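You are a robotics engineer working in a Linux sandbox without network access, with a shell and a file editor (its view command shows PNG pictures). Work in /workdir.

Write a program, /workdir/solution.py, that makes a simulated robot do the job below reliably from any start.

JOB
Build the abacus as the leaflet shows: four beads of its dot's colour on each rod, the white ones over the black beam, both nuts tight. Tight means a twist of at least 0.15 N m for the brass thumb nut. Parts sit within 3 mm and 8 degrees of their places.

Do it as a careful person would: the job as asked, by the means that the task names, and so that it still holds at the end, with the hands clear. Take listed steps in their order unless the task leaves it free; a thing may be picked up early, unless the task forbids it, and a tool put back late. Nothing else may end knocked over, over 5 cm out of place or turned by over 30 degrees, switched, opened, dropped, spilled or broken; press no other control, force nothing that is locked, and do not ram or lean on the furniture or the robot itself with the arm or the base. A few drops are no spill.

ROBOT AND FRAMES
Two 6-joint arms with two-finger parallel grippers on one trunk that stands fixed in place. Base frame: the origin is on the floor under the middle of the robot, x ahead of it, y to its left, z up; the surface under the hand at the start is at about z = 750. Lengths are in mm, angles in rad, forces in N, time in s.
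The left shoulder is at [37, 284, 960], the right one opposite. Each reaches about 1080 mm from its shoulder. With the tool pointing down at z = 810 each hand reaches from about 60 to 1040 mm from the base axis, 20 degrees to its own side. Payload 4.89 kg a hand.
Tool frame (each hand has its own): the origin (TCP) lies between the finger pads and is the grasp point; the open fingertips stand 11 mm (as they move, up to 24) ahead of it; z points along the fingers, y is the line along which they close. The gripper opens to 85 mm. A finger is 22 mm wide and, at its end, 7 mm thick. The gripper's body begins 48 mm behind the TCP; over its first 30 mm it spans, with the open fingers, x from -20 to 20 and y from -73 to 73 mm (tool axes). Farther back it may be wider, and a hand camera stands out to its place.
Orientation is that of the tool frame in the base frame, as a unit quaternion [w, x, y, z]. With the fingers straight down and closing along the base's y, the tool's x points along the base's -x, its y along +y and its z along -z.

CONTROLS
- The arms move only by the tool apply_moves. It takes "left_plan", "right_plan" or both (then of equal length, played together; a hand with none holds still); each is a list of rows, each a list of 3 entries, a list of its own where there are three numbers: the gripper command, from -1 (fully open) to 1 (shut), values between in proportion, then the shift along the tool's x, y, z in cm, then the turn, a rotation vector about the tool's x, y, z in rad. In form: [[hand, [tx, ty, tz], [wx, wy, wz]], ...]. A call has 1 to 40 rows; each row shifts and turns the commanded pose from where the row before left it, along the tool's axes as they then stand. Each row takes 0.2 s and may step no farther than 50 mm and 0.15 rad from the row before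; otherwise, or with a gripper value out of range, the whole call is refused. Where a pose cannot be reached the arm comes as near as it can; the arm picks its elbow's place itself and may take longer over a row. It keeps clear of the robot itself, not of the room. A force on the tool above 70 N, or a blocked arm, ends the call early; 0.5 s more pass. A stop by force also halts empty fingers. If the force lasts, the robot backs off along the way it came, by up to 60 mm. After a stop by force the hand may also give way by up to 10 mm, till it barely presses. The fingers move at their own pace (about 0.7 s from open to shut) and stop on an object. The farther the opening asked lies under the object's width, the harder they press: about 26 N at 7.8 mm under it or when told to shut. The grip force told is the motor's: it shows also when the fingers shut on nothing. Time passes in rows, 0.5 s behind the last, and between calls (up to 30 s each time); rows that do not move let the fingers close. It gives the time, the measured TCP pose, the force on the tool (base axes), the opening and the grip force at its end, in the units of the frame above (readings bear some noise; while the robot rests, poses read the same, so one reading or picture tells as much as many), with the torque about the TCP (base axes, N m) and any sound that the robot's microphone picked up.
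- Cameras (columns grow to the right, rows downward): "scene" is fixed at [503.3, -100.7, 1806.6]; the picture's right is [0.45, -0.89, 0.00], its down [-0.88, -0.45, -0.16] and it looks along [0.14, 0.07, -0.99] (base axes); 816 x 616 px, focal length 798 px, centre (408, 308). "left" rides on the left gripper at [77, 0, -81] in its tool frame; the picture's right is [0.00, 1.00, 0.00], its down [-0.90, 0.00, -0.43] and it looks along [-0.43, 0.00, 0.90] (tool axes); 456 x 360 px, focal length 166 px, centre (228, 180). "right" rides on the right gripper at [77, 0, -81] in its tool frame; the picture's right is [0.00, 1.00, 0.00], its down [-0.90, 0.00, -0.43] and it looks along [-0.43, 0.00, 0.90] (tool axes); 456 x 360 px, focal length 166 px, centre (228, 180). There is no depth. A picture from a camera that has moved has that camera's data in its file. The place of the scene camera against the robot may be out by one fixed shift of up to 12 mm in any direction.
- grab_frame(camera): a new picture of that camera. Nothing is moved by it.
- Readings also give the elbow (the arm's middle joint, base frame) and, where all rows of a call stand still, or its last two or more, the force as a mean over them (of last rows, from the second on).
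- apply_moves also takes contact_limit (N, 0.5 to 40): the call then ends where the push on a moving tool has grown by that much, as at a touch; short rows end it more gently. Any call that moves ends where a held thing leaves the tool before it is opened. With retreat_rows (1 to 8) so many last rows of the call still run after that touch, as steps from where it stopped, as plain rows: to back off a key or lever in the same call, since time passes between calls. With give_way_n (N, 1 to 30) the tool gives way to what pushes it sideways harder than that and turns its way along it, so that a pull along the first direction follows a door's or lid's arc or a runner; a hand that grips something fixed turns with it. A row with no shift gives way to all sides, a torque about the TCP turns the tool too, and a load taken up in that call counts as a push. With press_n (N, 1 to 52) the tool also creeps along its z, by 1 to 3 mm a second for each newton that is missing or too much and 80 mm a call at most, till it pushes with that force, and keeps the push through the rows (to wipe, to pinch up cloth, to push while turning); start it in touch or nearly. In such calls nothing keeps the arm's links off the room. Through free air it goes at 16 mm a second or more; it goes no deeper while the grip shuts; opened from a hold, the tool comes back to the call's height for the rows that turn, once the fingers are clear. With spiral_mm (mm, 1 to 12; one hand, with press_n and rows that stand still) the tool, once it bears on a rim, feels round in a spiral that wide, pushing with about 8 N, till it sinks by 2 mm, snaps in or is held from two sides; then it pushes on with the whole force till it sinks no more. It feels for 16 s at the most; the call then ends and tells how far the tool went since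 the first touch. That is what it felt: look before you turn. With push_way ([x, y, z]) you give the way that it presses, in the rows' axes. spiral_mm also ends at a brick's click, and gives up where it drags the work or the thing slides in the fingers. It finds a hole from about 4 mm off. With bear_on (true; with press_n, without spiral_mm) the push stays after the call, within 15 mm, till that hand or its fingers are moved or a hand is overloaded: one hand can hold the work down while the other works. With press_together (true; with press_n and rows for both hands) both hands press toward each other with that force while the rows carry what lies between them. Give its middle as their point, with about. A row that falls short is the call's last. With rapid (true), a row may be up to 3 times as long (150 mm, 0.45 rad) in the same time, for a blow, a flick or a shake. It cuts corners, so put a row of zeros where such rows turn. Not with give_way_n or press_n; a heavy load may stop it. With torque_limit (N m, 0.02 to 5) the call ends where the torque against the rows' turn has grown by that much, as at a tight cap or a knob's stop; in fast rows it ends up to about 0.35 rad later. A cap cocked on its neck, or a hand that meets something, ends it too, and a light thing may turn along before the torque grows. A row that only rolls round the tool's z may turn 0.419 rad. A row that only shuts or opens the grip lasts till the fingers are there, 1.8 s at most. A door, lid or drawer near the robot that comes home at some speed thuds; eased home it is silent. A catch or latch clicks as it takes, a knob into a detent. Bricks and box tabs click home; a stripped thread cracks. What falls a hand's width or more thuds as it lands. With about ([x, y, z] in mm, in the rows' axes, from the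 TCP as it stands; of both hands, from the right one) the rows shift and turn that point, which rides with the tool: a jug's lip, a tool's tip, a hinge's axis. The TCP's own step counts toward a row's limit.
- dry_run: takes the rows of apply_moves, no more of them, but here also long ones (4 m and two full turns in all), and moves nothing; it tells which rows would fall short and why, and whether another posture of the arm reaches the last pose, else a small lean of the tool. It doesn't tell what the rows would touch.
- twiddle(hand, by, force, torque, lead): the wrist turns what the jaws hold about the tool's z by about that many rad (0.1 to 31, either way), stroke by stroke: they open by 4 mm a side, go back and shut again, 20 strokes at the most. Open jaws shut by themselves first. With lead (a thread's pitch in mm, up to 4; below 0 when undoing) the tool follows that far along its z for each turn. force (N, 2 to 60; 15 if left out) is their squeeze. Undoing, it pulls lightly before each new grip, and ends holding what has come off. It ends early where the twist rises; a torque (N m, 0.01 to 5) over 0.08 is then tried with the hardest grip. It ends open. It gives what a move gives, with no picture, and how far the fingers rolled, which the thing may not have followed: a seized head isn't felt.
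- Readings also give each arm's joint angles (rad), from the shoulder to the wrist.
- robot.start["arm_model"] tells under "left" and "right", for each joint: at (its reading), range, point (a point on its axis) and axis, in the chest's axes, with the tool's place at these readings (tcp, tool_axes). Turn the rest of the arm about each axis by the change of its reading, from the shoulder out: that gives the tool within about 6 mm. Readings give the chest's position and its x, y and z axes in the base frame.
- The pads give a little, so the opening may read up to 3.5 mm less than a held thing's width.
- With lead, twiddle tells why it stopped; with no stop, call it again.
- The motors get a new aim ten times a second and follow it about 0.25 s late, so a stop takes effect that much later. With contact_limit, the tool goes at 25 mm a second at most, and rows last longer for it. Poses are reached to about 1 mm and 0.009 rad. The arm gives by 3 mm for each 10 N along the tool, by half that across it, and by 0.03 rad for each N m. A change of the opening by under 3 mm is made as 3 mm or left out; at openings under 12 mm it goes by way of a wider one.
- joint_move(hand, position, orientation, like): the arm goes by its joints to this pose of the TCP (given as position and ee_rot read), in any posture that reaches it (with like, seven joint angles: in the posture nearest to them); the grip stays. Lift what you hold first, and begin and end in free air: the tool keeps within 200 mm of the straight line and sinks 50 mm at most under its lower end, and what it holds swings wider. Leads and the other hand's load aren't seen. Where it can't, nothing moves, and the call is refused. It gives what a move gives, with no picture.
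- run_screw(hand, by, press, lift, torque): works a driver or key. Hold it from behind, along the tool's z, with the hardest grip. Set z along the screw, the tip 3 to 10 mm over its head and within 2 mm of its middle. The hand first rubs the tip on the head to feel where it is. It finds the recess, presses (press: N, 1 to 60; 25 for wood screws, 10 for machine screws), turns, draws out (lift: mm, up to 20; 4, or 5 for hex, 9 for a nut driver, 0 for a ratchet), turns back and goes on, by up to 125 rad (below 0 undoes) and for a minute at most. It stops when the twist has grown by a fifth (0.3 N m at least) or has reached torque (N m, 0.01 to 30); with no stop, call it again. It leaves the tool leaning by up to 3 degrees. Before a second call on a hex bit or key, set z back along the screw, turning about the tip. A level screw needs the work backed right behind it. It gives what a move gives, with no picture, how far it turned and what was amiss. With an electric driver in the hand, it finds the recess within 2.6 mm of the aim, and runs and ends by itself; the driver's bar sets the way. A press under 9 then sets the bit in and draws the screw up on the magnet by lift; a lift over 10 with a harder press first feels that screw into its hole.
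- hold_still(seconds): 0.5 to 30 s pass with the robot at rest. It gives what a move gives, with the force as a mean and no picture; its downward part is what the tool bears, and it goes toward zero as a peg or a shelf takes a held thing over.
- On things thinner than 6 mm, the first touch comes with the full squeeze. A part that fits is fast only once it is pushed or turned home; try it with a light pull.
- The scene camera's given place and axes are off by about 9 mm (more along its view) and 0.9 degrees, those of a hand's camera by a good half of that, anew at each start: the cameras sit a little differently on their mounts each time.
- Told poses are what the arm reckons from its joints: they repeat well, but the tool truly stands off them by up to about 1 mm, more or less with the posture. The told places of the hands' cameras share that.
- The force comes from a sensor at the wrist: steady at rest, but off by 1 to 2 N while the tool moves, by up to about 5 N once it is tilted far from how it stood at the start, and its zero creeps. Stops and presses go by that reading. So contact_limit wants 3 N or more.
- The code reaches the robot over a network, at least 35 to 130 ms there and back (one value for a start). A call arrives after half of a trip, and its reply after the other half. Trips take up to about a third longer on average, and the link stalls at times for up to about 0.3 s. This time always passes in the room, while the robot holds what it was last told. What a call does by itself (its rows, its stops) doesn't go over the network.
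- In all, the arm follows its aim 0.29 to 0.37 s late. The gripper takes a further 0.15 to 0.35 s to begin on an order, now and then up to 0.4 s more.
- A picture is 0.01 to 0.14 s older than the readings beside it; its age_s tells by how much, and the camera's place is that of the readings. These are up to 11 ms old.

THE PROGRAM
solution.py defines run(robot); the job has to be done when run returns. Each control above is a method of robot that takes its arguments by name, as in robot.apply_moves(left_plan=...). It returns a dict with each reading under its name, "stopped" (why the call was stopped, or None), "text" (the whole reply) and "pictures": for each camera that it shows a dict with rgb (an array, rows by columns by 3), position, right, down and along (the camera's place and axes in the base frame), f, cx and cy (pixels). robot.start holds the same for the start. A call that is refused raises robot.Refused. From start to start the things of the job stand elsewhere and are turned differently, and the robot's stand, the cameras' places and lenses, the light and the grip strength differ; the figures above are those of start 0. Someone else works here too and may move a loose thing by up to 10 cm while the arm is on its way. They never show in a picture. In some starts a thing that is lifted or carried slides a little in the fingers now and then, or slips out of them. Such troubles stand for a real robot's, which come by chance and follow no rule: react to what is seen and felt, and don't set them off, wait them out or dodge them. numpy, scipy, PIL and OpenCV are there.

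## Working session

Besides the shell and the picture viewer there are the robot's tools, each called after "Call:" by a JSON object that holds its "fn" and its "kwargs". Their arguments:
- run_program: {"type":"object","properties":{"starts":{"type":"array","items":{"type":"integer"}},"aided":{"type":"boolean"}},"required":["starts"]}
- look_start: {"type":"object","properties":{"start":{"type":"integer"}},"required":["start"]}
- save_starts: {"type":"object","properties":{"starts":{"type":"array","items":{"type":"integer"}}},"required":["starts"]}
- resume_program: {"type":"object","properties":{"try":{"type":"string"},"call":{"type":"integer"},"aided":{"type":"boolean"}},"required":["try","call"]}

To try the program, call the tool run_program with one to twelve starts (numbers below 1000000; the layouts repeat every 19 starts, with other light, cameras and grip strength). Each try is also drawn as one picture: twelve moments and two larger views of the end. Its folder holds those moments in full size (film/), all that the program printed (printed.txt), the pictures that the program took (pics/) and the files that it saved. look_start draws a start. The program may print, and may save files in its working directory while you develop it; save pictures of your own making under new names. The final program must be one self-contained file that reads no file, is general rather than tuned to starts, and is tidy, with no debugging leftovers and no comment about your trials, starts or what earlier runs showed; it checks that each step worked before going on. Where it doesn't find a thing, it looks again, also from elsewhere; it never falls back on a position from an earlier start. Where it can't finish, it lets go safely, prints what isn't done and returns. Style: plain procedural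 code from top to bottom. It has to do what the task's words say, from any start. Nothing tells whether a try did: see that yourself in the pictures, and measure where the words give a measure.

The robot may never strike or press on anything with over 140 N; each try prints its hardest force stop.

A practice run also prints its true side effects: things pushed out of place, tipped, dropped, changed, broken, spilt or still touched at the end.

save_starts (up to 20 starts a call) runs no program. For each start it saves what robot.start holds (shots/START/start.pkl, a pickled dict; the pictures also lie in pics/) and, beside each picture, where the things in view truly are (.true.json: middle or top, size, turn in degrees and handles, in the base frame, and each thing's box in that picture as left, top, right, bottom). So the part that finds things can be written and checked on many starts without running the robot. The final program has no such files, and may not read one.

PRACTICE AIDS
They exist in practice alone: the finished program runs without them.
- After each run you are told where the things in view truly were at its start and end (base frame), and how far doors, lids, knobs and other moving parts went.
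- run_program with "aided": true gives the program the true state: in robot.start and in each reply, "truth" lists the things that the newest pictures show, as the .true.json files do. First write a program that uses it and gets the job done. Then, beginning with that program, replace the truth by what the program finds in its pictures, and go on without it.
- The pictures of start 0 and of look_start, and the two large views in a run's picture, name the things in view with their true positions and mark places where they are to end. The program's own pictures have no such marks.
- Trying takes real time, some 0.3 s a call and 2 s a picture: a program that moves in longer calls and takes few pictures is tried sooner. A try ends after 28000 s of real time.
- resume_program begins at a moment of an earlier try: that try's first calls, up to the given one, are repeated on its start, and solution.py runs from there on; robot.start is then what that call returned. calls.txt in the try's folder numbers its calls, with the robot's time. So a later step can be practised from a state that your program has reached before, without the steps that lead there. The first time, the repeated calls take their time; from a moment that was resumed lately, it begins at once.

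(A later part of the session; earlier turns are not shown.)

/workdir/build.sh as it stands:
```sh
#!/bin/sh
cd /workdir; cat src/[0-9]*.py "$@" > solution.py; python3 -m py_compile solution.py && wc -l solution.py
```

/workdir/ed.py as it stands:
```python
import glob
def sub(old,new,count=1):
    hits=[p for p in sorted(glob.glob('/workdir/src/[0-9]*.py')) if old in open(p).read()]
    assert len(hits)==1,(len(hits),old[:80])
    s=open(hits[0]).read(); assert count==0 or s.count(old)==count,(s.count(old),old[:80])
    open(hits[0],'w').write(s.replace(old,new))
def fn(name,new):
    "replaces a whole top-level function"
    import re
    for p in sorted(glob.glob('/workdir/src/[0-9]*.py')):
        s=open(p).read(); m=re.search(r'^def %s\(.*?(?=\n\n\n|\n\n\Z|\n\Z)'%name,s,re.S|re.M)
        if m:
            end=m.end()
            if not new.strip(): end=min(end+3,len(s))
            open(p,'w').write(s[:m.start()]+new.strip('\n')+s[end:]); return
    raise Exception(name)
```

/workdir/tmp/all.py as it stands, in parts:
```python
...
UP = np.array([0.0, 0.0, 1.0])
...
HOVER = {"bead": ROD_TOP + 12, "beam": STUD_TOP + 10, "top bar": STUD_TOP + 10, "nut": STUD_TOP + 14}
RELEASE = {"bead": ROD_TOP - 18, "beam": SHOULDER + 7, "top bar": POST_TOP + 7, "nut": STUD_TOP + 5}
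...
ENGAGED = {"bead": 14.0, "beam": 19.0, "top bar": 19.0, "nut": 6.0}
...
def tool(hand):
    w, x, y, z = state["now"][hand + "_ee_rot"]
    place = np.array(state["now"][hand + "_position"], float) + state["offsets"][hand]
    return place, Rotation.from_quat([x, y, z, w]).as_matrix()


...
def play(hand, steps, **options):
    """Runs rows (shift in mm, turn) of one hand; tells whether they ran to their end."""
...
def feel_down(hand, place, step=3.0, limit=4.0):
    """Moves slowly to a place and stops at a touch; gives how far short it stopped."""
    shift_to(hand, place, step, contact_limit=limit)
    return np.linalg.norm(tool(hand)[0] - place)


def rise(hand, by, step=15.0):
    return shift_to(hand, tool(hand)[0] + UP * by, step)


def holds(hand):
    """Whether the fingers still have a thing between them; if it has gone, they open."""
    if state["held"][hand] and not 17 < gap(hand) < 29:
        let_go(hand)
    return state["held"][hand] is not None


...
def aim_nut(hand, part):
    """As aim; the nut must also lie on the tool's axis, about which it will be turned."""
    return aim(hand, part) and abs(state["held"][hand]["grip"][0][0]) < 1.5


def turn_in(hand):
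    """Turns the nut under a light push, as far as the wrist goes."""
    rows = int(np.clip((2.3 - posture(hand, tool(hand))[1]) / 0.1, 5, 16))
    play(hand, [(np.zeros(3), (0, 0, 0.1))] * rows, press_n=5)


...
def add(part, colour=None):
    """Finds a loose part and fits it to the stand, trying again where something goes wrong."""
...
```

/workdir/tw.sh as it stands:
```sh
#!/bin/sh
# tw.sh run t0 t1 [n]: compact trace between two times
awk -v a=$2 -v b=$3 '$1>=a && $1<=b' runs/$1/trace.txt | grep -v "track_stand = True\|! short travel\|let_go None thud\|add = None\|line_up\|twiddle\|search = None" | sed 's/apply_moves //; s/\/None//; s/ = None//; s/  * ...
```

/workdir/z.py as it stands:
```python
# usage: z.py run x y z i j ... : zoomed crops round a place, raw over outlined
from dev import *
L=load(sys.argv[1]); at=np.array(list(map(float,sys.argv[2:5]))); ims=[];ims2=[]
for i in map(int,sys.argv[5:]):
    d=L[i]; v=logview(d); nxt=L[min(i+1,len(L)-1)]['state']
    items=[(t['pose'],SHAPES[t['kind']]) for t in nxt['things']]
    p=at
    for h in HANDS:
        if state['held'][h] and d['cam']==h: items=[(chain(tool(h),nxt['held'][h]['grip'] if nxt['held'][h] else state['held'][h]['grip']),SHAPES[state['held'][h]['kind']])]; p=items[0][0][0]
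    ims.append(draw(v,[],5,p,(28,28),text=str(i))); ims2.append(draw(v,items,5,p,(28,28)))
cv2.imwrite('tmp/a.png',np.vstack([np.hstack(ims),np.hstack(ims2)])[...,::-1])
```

```bash
cd /workdir; awk '$1>=1030 && $1<=1064' runs/025_start72/trace.txt | cut -c1-260; echo; ./tw.sh 025_start72 1155 1420 60; echo; grep -h "start_nut None\|start_nut = " runs/025_*/trace.txt runs/019_*/trace.txt | sed 's/apply_moves //; s/  */ /g; s/ M \[.*//' | cut -c1-100 | awk '/False/{f++} /True/{t++} /None None/{n++} END{print n,t,f}'
```

```text
  1030 c533 p111    hold_post = [-22.5   38.97  10.  ] 
  1030 c533 p111    start_nut> right ('nut', -88.0, 146.0)
  1031 c535 p112     measure_grip = True right [ 0.08 -0.04 18.08] lean -1.0 roll -0.0 gap 24.5 sh 0.68
  1031 c535 p112     track_stand = True [807.85 -18.69 777.11] -0.0033 sh 0.61
  1034 c538 p112     line_up = None err [ 0.16  0.38 -0.38]
  1034 c539 p112     ! apply_moves feel_down stopped in row 7 (right hand): touch None [808.0, -106.0, 950.8] F [1.1, 0.0, -0.6] M [0.0, 0.11, 0.02] gap 24.5 
  1036 c540 p112     ! apply_moves start_nut None None [808.5, -106.4, 950.8] F [-0.1, 0.0, 3.9] M [-0.07, 0.03, 0.03] gap 24.5 
  1044 c542 p112     ! short start_nut right [ 0.2  -0.21 -3.4 ] goal [ 808.   -105.79  954.21] [-0.11  0.   -0.34] stretch 739 roll 0.24  [0.7, -0.1, -1.3]
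  1046 c544 p113     measure_grip = True right [-0.11 -0.35 17.85] lean -1.4 roll -0.0 gap 24.5 sh 0.57
  1046 c544 p113     track_stand = True [807.98 -18.63 777.11] 0.0000 sh 0.68
  1050 c548 p113     line_up = None err [-0.24  0.44 -0.85]
  1050 c549 p113     ! apply_moves feel_down stopped in row 7 (right hand): touch None [807.5, -105.9, 950.5] F [0.8, 0.3, 0.1] M [-0.03, 0.06, 0.02] gap 24.5 
  1052 c550 p113     ! apply_moves start_nut None None [808.1, -106.7, 950.7] F [1.7, 0.0, 5.0] M [-0.01, 0.05, 0.04] gap 24.5 
  1056 c551 p113     ! short glide right [-0.5 -0.2 -3.2] goal [ 808.1  -106.7   950.11] [-0.11 -0.11 -0.11] stretch 737 roll 0.23  [0.0, -0.9, -0.8]
  1062 c554 p114     measure_grip = True right [-3.11  0.05 16.98] lean -0.5 roll 0.6 gap 24.8 sh 0.69
  1062 c554 p114     track_stand = True [809.09 -18.3  777.1 ] 0.0115 sh 0.72
  1062 c554 p114    start_nut = False 

 1155 c605 p120 lay_down 
 1155 c605 p120 take> nut@[709.9 -108.4 770.5] t0 s2.00 ('nut', None) ('nut', -88.0, 146.0)
 1158 c608 p121 remeasure = 0.59 nut@[708.6 -107.8 771.5] t41 s2.00 last 0.58
 1166 c612 p123 remeasure = 0.52 nut@[709.9 -107.9 768.8] t0 s2.00 last 0.46
 1172 c614 p124 remeasure = 0.49 nut@[710.2 -108. 768.8] t0 s2.00 last 0.44
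 1185 c618 p124 take = right right [0.3 0. 17.57] lean 0.1 roll 0.0 gap 24.8 R[0. -0. 0.]
 1190 c620 p125 measure_grip = True right [0.32 -0.08 17.45] lean -0.3 roll -0.0 gap 24.8 sh 0.69
 1190 c620 p125 screw_on> right ('nut', -88.0, 146.0) 
 1190 c620 p125 hold_post> left 88.00
 1204 c628 p126 hold_post = [-22.5 38.97 10. ] 
 1204 c628 p126 start_nut> right ('nut', -88.0, 146.0)
 1204 c630 p127 measure_grip = True right [0.32 -0.19 17.35] lean -0.6 roll -0.0 gap 24.8 sh 0.66
 1208 c634 p127 ! feel_down stopped in row 8 (right hand): touch None [811.6, -105.5, 949.8] F [1.0, 0.2, 0.2] gap 24.8 
 1210 c635 p127 ! start_nut None None [812.3, -107.7, 946.3] F [-2.6, -5.6, 4.9] gap 24.5 
 1214 c635 p127 start_nut = True 
 1396 c644 p127 screw_on 
 1398 c646 p128 sits = True sh 0.76 [0. -0.03 0.36]
 1398 c646 p128 add> ('nut', 88.0, 146.0)
 1398 c646 p128 take> nut@[572.9 -14.5 760. ] t0 s0.66 ('nut', None) ('nut', 88.0, 146.0)
 1402 c649 p129 remeasure = 0.56 nut@[570.7 -10.2 760.1] t96 s0.66 last 0.58
 1409 c653 p131 remeasure = 0.41 nut@[570.7 -9.8 762.6] t82 s0.66 last 0.48
 1416 c655 p132 remeasure = 0.47 nut@[570.4 -9.9 762.3] t90 s0.66 last 0.56


48 45 3
```

```bash
cd /workdir; python3 z.py 025_start72 721 -161 769 108 109 110 112 113 114 119
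```

```text
(no output)
```

View /workdir/tmp/a.png

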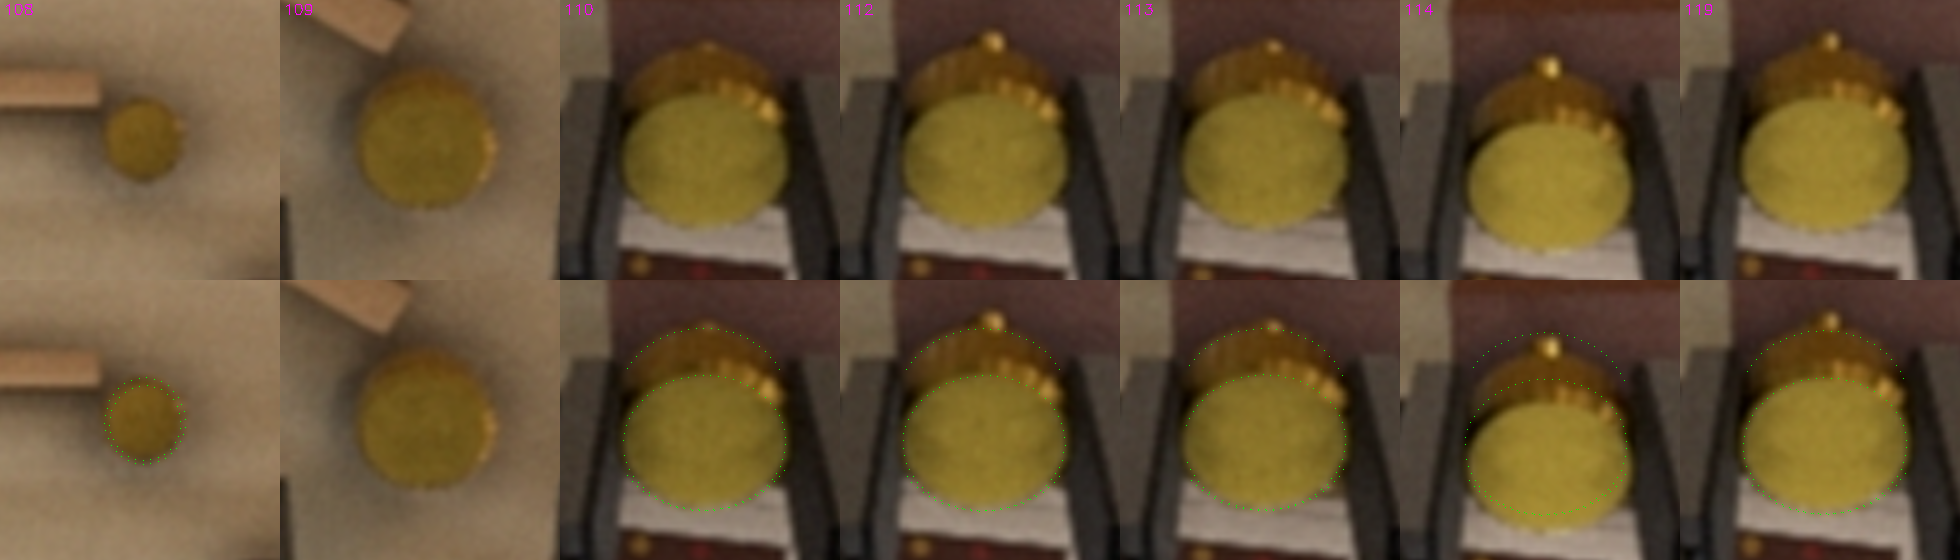

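```bash
cd /workdir; for r in runs/025_* runs/019_*; do awk '/start_nut>/{f=1} f&&/feel_down stopped/{match($0,/\[[^]]*\]/); a=substr($0,RSTART,RLENGTH)} f&&/start_nut None/{match($0,/\[[^]]*\]/); b=substr($0,RSTART,RLENGTH); gsub(/[][,]/,"",a); gsub(/[][,]/,"",b); split(a,p," "); split(b,q," "); if(a=="") printf "(-) "; else printf "(%.1f %.1f %.1f) ", q[1]-p[1],q[2]-p[2],q[3]-p[3]; a=""} /start_nut = /{f=0}' $r/trace.txt; done; echo
cat > tmp/e4.py <<'E'
from ed import *
fn('start_nut','''
def start_nut(hand, part):
    """Sets the held nut on its stud and turns it till the thread has taken it.
    If it misses the stud, it is set on again and feels round for it."""
    for attempt in range(4):
        if not (holds(hand) and aim_nut(hand, part)):
            return False
        line_up(hand, part, (0, 0))
        start = tool(hand)[0]
        feel_down(hand, start - UP * (HOVER["nut"] - RELEASE["nut"]), 1.0, 3.0)
        if attempt and start[2] - tool(hand)[0][2] < ENGAGED["nut"]:
            play(hand, [(np.zeros(3), np.zeros(3))] * 2, press_n=6, spiral_mm=3)
        turn_in(hand)
        if not holds(hand):
            return False
        if start[2] - tool(hand)[0][2] > ENGAGED["nut"]:
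            return True
        rise(hand, 14, 3)
    return False
''')
E
PYTHONPATH=. python3 tmp/e4.py; grep "add> ('nut" runs/025_start72/trace.txt; grep "add> " runs/025_start60/trace.txt | tail -2
cat > tmp/hook1.py <<'E'

_lu=line_up
def line_up(h,p,o):
    _lu(h,p,np.add(o,(1.8,-1.6) if p[0]=='nut' and p[1]>0 else (0,0)))
E
python3 mkresume.py 025_start60 295
```

```text
(-0.1 0.0 -0.4) (0.0 -0.1 -0.2) (-0.3 0.2 -0.2) (-0.4 -0.3 -0.3) (-0.1 0.3 -2.0) (0.2 -0.3 -0.2) (-0.1 0.0 -0.4) (-0.4 -0.5 -0.2) (-0.1 0.4 -0.2) (-1.1 -0.7 -0.2) (0.2 -0.7 -0.8) (-0.9 -0.5 -0.1) (0.1 -0.4 -0.3) (0.6 1.1 -0.2) (-0.3 -0.2 -0.3) (-0.1 -0.1 -0.3) (0.5 -0.4 0.0) (0.6 -0.8 0.2) (0.1 0.1 -0.1) (0.7 -2.2 -3.5) (-0.4 -0.9 -2.5) (-0.2 -0.3 -0.4) (-0.1 -0.9 -0.4) (-0.1 -0.2 -0.3) (0.1 0.1 -0.3) (0.0 -0.3 -0.2) (-0.2 -0.4 -0.2) (0.0 0.0 -0.3) (-) (-0.1 -0.2 -0.2) (0.2 0.1 -0.2) (-0.2 -0.4 -0.3) (-0.4 -0.3 -0.3) (0.0 -0.1 -3.1) (-0.1 -0.2 -0.2) (-0.2 -0.1 -0.3) (-0.8 -0.5 -1.7) (-0.5 -1.0 -0.3) (0.1 0.3 -0.3) (0.2 0.2 -0.3) (-0.7 -0.4 -0.3) (-0.5 -1.0 -0.4) (-0.5 -0.5 -0.2) (-0.4 -0.3 -0.3) (-0.7 -0.3 -0.3) (0.2 0.0 -0.3) (-) (-0.3 -0.2 -0.4) 
   994 c513 p107  add> ('nut', -88.0, 146.0)
  1398 c646 p128  add> ('nut', 88.0, 146.0)
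   438 c273 p58  add> ('bead', 45.0, 40.0) red
   472 c295 p62  add> ('bead', 45.0, 56.0) red
1901 solution.py
025_start60 295 472.0 add (('bead', 45.0, 56.0), 'red')
```

Call:
{"fn": "resume_program", "kwargs": {"try": "025_start60", "call": 295}}

```text
start 60: the program ran to its end; ended at 1225 s after 245 calls; force stops 0; side effects: none; picture: runs/026_start60/film.png
truly, at the start (base frame, mm): red abacus bead middle [673.0, 349.0, 758.0], turned -41.0 degrees; yellow abacus bead middle [770.0, 202.0, 767.0], turned -90.0 degrees; blue abacus bead middle [713.0, 296.0, 767.0], turned -139.0 degrees; red abacus bead middle [623.0, 140.0, 767.0], turned 22.0 degrees; yellow abacus bead middle [523.0, 216.0, 758.0], turned -158.0 degrees; blue abacus bead middle [677.0, 0.0, 767.0], turned 165.0 degrees; red abacus bead middle [591.0, 314.0, 762.0], turned -179.0 degrees; yellow abacus bead middle [627.0, 208.0, 767.0], turned 52.0 degrees; blue abacus bead middle [577.0, 169.0, 767.0], turned 106.0 degrees; red abacus bead middle [575.0, 57.0, 767.0], turned -78.0 degrees; yellow abacus bead middle [521.0, -48.0, 758.0], turned 45.0 degrees; blue abacus bead middle [523.0, 100.0, 760.0], turned 141.0 degrees; white abacus bead middle [630.0, 57.0, 767.0], turned 76.0 degrees; white abacus bead middle [771.0, 252.0, 767.0], turned 22.0 degrees; white abacus bead middle [862.0, 13.0, 767.0], turned 60.0 degrees; black abacus beam middle [720.0, -205.0, 772.0], turned 0.0 degrees
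truly, at the end (base frame, mm): red abacus bead middle [759.0, 25.0, 817.0], turned -61.0 degrees; yellow abacus bead middle [759.0, -19.0, 801.0], turned -44.0 degrees; blue abacus bead middle [760.0, -65.0, 785.0], turned -102.0 degrees; red abacus bead middle [760.0, 25.0, 785.0], turned -7.0 degrees; yellow abacus bead middle [759.0, -19.0, 817.0], turned -157.0 degrees; blue abacus bead middle [760.0, -65.0, 801.0], turned -157.0 degrees; red abacus bead middle [759.0, 25.0, 833.0], turned -159.0 degrees; yellow abacus bead middle [760.0, -20.0, 785.0], turned 60.0 degrees; blue abacus bead middle [761.0, -65.0, 817.0], turned 146.0 degrees; red abacus bead middle [759.0, 25.0, 801.0], turned -18.0 degrees; yellow abacus bead middle [760.0, -20.0, 833.0], turned 92.0 degrees; blue abacus bead middle [760.0, -65.0, 833.0], turned -138.0 degrees; white abacus bead middle [760.0, -19.0, 877.0], turned 67.0 degrees; white abacus bead middle [760.0, -64.0, 877.0], turned -7.0 degrees; white abacus bead middle [759.0, 26.0, 877.0], turned 154.0 degrees; black abacus beam middle [760.0, -19.0, 863.0], turned 90.0 degrees
built
real 2554
```

```bash
cd /workdir; ./tw.sh 026_start60 470 560 20; python3 mkresume.py 025_start72 513 tmp/hook1.py
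```

```text
 472 c0 p-1 add>
 472 c0 p-1 take> bead/red@[590.8 312.3 758. ] t0 s0.66
 478 c3 p0 remeasure = 0.63 bead/red@[591.2 314.5 760.3] t88 s0.66 last 0.70
 485 c7 p2 remeasure = 0.58 bead/red@[590.6 313.1 762.1] t89 s0.66 last 0.55
 496 c9 p3 remeasure = 0.52 bead/red@[590.6 313.1 762. ] t90 s0.66 last 0.62
 511 c18 p3 take = left left [-5.19 0. 18.97] lean 44.7 roll 0.0 gap 24.0 R[45. 3. -89.]
 518 c20 p4 measure_grip = True left [-5.36 -0.3 18.91] lean 44.8 roll -0.0 gap 24.0 sh 0.91
 530 c29 p5 sits = True sh 0.64 [-0.07 0.11 -0.56]
 534 c31 p6 survey be1.15 to0.97 nu1.09 nu1.13 re0.33 wh0.88 nu0.57 wh0.99 wh0.59 wh0.95
 534 c31 p6 slide_stand>
 534 c31 p6 slide_stand = True 
 534 c31 p6 add> ('beam', 0.0, 86.0) None
 534 c31 p6 take> beam@[720.5 -206.4 768.4] t2 s1.15 ('beam', None) ('beam', 0.0, 86.0) 0
 550 c34 p7 remeasure = 0.74 beam@[720.3 -205.1 772.4] t1 s1.15 last 0.74
 552 c36 p8 remeasure = 0.73 beam@[719.9 -205.7 772.2] t1 s1.15 last 0.81

1905 solution.py
025_start72 513 994.0 add (('nut', -88.0, 146.0),)
```

Call:
{"fn": "resume_program", "kwargs": {"try": "025_start72", "call": 513}}

```text
start 72: the program ran to its end; ended at 1553 s after 114 calls; force stops 0; side effects: none; picture: runs/027_start72/film.png
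truly, at the start (base frame, mm): red abacus bead middle [749.0, 344.0, 758.0], turned -158.0 degrees; yellow abacus bead middle [806.0, 170.0, 767.0], turned 128.0 degrees; blue abacus bead middle [811.0, 282.0, 767.0], turned 130.0 degrees; red abacus bead middle [721.0, 3.0, 767.0], turned 57.0 degrees; yellow abacus bead middle [694.0, -95.0, 767.0], turned 57.0 degrees; blue abacus bead middle [733.0, 102.0, 767.0], turned -95.0 degrees; red abacus bead middle [678.0, 334.0, 758.0], turned 46.0 degrees; yellow abacus bead middle [571.0, 82.0, 762.0], turned 96.0 degrees; blue abacus bead middle [608.0, 28.0, 767.0], turned -121.0 degrees; red abacus bead middle [610.0, 203.0, 767.0], turned 138.0 degrees; yellow abacus bead middle [644.0, -101.0, 767.0], turned -179.0 degrees; blue abacus bead middle [572.0, -126.0, 758.0], turned -125.0 degrees; white abacus bead middle [711.0, 153.0, 767.0], turned -40.0 degrees; white abacus bead middle [886.0, 147.0, 767.0], turned 81.0 degrees; white abacus bead middle [888.0, 53.0, 767.0], turned 138.0 degrees; black abacus beam middle [770.0, -205.0, 772.0], turned 0.0 degrees
truly, at the end (base frame, mm): red abacus bead middle [812.0, 27.0, 817.0], turned 179.0 degrees; yellow abacus bead middle [812.0, -19.0, 785.0], turned 123.0 degrees; blue abacus bead middle [811.0, -63.0, 817.0], turned 123.0 degrees; red abacus bead middle [811.0, 27.0, 801.0], turned 108.0 degrees; yellow abacus bead middle [811.0, -18.0, 817.0], turned 73.0 degrees; blue abacus bead middle [811.0, -62.0, 833.0], turned 24.0 degrees; red abacus bead middle [811.0, 27.0, 833.0], turned 96.0 degrees; yellow abacus bead middle [811.0, -18.0, 833.0], turned 152.0 degrees; blue abacus bead middle [810.0, -63.0, 801.0], turned -161.0 degrees; red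 abacus bead middle [812.0, 27.0, 785.0], turned 98.0 degrees; yellow abacus bead middle [811.0, -18.0, 801.0], turned 155.0 degrees; blue abacus bead middle [811.0, -63.0, 785.0], turned -115.0 degrees; white abacus bead middle [812.0, 27.0, 877.0], turned -82.0 degrees; white abacus bead middle [812.0, -18.0, 877.0], turned 76.0 degrees; white abacus bead middle [811.0, -63.0, 877.0], turned 147.0 degrees; black abacus beam middle [812.0, -18.0, 863.0], turned -91.0 degrees
built
real 2507
```

```bash
cd /workdir; sed 's/apply_moves //; s/  */ /g; s/ M \[.*\] gap/ gap/' runs/027_start72/trace.txt | grep -v "short travel\|remeasure" | cut -c1-220 | head -80
```

```text
 994 c0 p-1 slide_stand>
 994 c0 p-1 slide_stand = True 
 994 c0 p-1 add> ('nut', -88.0, 146.0) None
 994 c0 p-1 take> nut/None@[ 719.9 -161. 769. ] t0 s0.92 ('nut', None) ('nut', -88.0, 146.0) 0
 998 c3 p0 track_stand = True [808.22 -17.77 777.07] -0.0013 sh 0.77
 1011 c9 p1 take = right right [-0.03 0. 17.37] lean 0.2 roll 0.0 gap 24.5 R[ 0. -0. 30.]
 1014 c11 p2 measure_grip = True right [-0.39 -0.16 16.96] lean -0.4 roll 0.0 gap 24.5 sh 0.69
 1014 c11 p2 track_stand = True [808.44 -18.35 777.16] -0.0025 sh 0.77
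 1014 c11 p2 screw_on> right ('nut', -88.0, 146.0) 
 1014 c11 p2 hold_post> left 88.00
 1021 c14 p3 track_stand = True [808.7 -19.76 776.87] -0.0001 sh 0.67
 1029 c19 p3 hold_post = [-22.5 38.97 10. ] 
 1029 c19 p3 start_nut> right ('nut', -88.0, 146.0)
 1030 c21 p4 measure_grip = True right [-0.33 -0.51 16.82] lean -1.3 roll 0.0 gap 24.5 sh 0.66
 1030 c21 p4 track_stand = True [808.53 -18.41 777.14] -0.0027 sh 0.69
 1032 c23 p4 line_up = None err [-0.4 0.24 -0.25]
 1032 c24 p4 ! feel_down stopped in row 7 (right hand): touch None [807.7, -105.6, 949.8] F [0.6, 0.1, -0.1] gap 24.5 
 1034 c25 p4 ! start_nut None None [808.4, -105.8, 949.8] F [2.1, 1.1, 5.0] gap 24.5 
 1038 c26 p4 ! short rise right [-0.6 -0.06 -3.1 ] goal [ 808.3 -105.74 963.21] [ -0.25 -0.4 -91.78] stretch 741 roll 1.84 [0.9, 0.0, -1.6]
 1043 c28 p5 measure_grip = True right [-0.03 -0.46 17.13] lean -0.4 roll 0.1 gap 24.5 sh 0.67
 1043 c28 p5 track_stand = True [808.41 -18.51 777.11] -0.0014 sh 0.70
 1046 c31 p5 line_up = None err [-0.73 0.88 -0.03]
 1046 c32 p5 ! feel_down stopped in row 7 (right hand): touch None [807.9, -105.5, 949.8] F [0.9, 0.0, 0.4] gap 24.5 
 1048 c33 p5 ! g stopped in row 2 (right hand): it sank and bears again, or is held from two sides None [809.7, -104.6, 946.9] F [1.8, 0.1, -0.1] gap 24.5 
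 1058 c34 p5 ! start_nut None None [808.9, -105.7, 946.2] F [-2.2, -3.4, 5.2] gap 24.5 
 1062 c34 p5 start_nut = True 
 1062 c35 p5 ! twiddle g None None [809.4, -105.5, 944.2] F [0.7, 0.3, -0.8] gap 37.4 12.008
 1114 c36 p5 ! twiddle g None None [810.1, -104.9, 943.1] F [0.8, 0.5, -0.7] gap 37.4 12.008
 1167 c37 p5 ! twiddle g None None [809.3, -104.7, 940.5] F [1.0, -0.3, -0.5] gap 37.4 12.008
 1219 c38 p5 ! twiddle g the twist at the wrist rose to the torque asked for None [809.3, -104.8, 940.4] F [0.6, 0.1, -0.8] gap 37.4 0.14
 1243 c43 p5 screw_on = None 
 1246 c45 p6 track_stand = True [809.02 -16.92 777. ] 0.0091 sh 0.80
 1246 c45 p6 sits = True sh 0.76 [ 0.01 -0.01 0.4 ]
 1246 c45 p6 add = None real 1727
 1246 c45 p6 add> ('nut', 88.0, 146.0) None
 1246 c45 p6 take> nut/None@[572.9 -14.5 760. ] t0 s0.66 ('nut', None) ('nut', 88.0, 146.0) 0
 1250 c48 p7 track_stand = True [809.06 -15.68 776.97] 0.0036 sh 0.88
 1280 c61 p10 take = right right [ 5.38 0. 19.22] lean -45.2 roll 0.0 gap 24.5 R[ 1. -44. 0.]
 1280 c61 p10 lay_down> right
 1290 c65 p10 lay_down = None 
 1290 c65 p10 take> nut/None@[630. -9.2 774. ] t0 s2.00 ('nut', None) ('nut', 88.0, 146.0) 0
 1299 c69 p11 track_stand = True [809.73 -15.59 776.99] 0.0116 sh 0.88
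 1312 c78 p12 take = left left [ 0.77 0. 16.53] lean -0.1 roll 0.0 gap 24.5 R[ 0. 0. -0.]
 1317 c80 p13 measure_grip = True left [ 0.17 -0.12 16.07] lean -0.1 roll -0.0 gap 24.5 sh 0.79
 1317 c80 p13 track_stand = True [809.96 -16.32 776.94] 0.0101 sh 0.82
 1317 c80 p13 screw_on> left ('nut', 88.0, 146.0) 
 1317 c80 p13 hold_post> right -88.00
 1323 c83 p14 track_stand = True [809.73 -16.43 777.16] 0.0166 sh 0.70
 1330 c87 p14 hold_post = [-22.5 -38.97 10. ] 
 1330 c87 p14 start_nut> left ('nut', 88.0, 146.0)
 1331 c89 p15 measure_grip = True left [ 0.62 -0.03 16.41] lean -0.5 roll -0.1 gap 24.5 sh 0.81
 1331 c89 p15 track_stand = True [809.83 -16.4 776.97] 0.0123 sh 0.77
 1334 c92 p15 line_up = None err [ 2.22 -1. -0.31]
 1334 c93 p15 ! feel_down stopped in row 7 (left hand): touch None [811.6, 70.9, 949.1] F [-0.2, 0.2, 0.7] gap 24.5 
 1336 c94 p15 ! start_nut None None [811.6, 69.9, 948.7] F [-0.5, 0.5, 5.1] gap 24.5 
 1340 c95 p15 ! short rise left [-0.18 0.18 -2.6 ] goal [811.58 69.92 962.27] [ -0.08 -0.08 -90.49] stretch 758 roll 1.31 [-0.1, 0.6, -0.9]
 1345 c97 p16 measure_grip = True left [ 0.37 0.02 16.18] lean -0.5 roll -0.1 gap 24.5 sh 0.78
 1345 c97 p16 track_stand = True [809.7 -16.61 776.98] 0.0114 sh 0.82
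 1348 c99 p16 line_up = None err [ 1.65 -1.48 0.11]
 1348 c100 p16 ! feel_down stopped in row 7 (left hand): touch None [811.0, 69.8, 948.9] F [-0.1, 0.0, 0.6] gap 24.5 
 1350 c101 p16 ! g stopped in row 2 (left hand): it sank and bears again, or is held from two sides None [810.5, 69.1, 945.9] F [-0.9, 1.1, 0.5] gap 24.5 
 1360 c102 p16 ! start_nut None None [810.5, 68.8, 945.7] F [-2.5, -2.5, 3.8] gap 24.1 
 1364 c102 p16 start_nut = True 
 1364 c103 p16 ! twiddle g None None [810.3, 69.6, 944.3] F [-0.1, 0.3, 0.1] gap 37.4 12.008
 1416 c104 p16 ! twiddle g None None [811.2, 69.1, 942.8] F [-0.6, -0.1, 0.1] gap 37.4 12.008
 1468 c105 p16 ! twiddle g None None [812.1, 69.3, 942.1] F [-0.1, 0.3, 0.1] gap 37.4 12.008
 1523 c106 p16 ! twiddle g the twist at the wrist rose to the torque asked for None [812.4, 69.1, 942.2] F [0.0, 0.3, 0.0] gap 37.4 0.314
 1546 c111 p16 screw_on = None 
 1548 c113 p17 track_stand = True [811.3 -18.56 777.01] -0.0074 sh 0.81
 1548 c113 p17 sits = True sh 0.78 [ 0.09 -0.21 0.55]
 1548 c113 p17 add = None real 2505
```

```bash
cd /workdir; rm -rf src_v7; cp -r src src_v7; ./build.sh; python3 -m pyflakes solution.py 2>&1 | head; python3 -c "
import ast,re
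s=open('solution.py').read(); t=ast.parse(s)
print(len(s.splitlines()),'lines; longest',max(map(len,s.splitlines())))
names=[n.name for n in t.body if isinstance(n,ast.FunctionDef)]+[x.id for n in t.body if isinstance(n,ast.Assign) for tt in n.targets for x in ast.walk(tt) if isinstance(x,ast.Name)]
print('unused',[n for n in names if len(re.findall(r'\b'+n+r'\b',s))<2])
print(re.findall(r'open\(|truth|pickle|trace|_note',s))"; grep -n "print(" solution.py
```

```text
1803 solution.py
python3.13: No module named pyflakes
1803 lines; longest 120
unused ['run']
[]
1795:        print("The abacus is built and both nuts are tight.")
1797:        print("Not done: %s." % why)
1801:                print("Still to be fitted: %d x %s" % (missing, kind))
```

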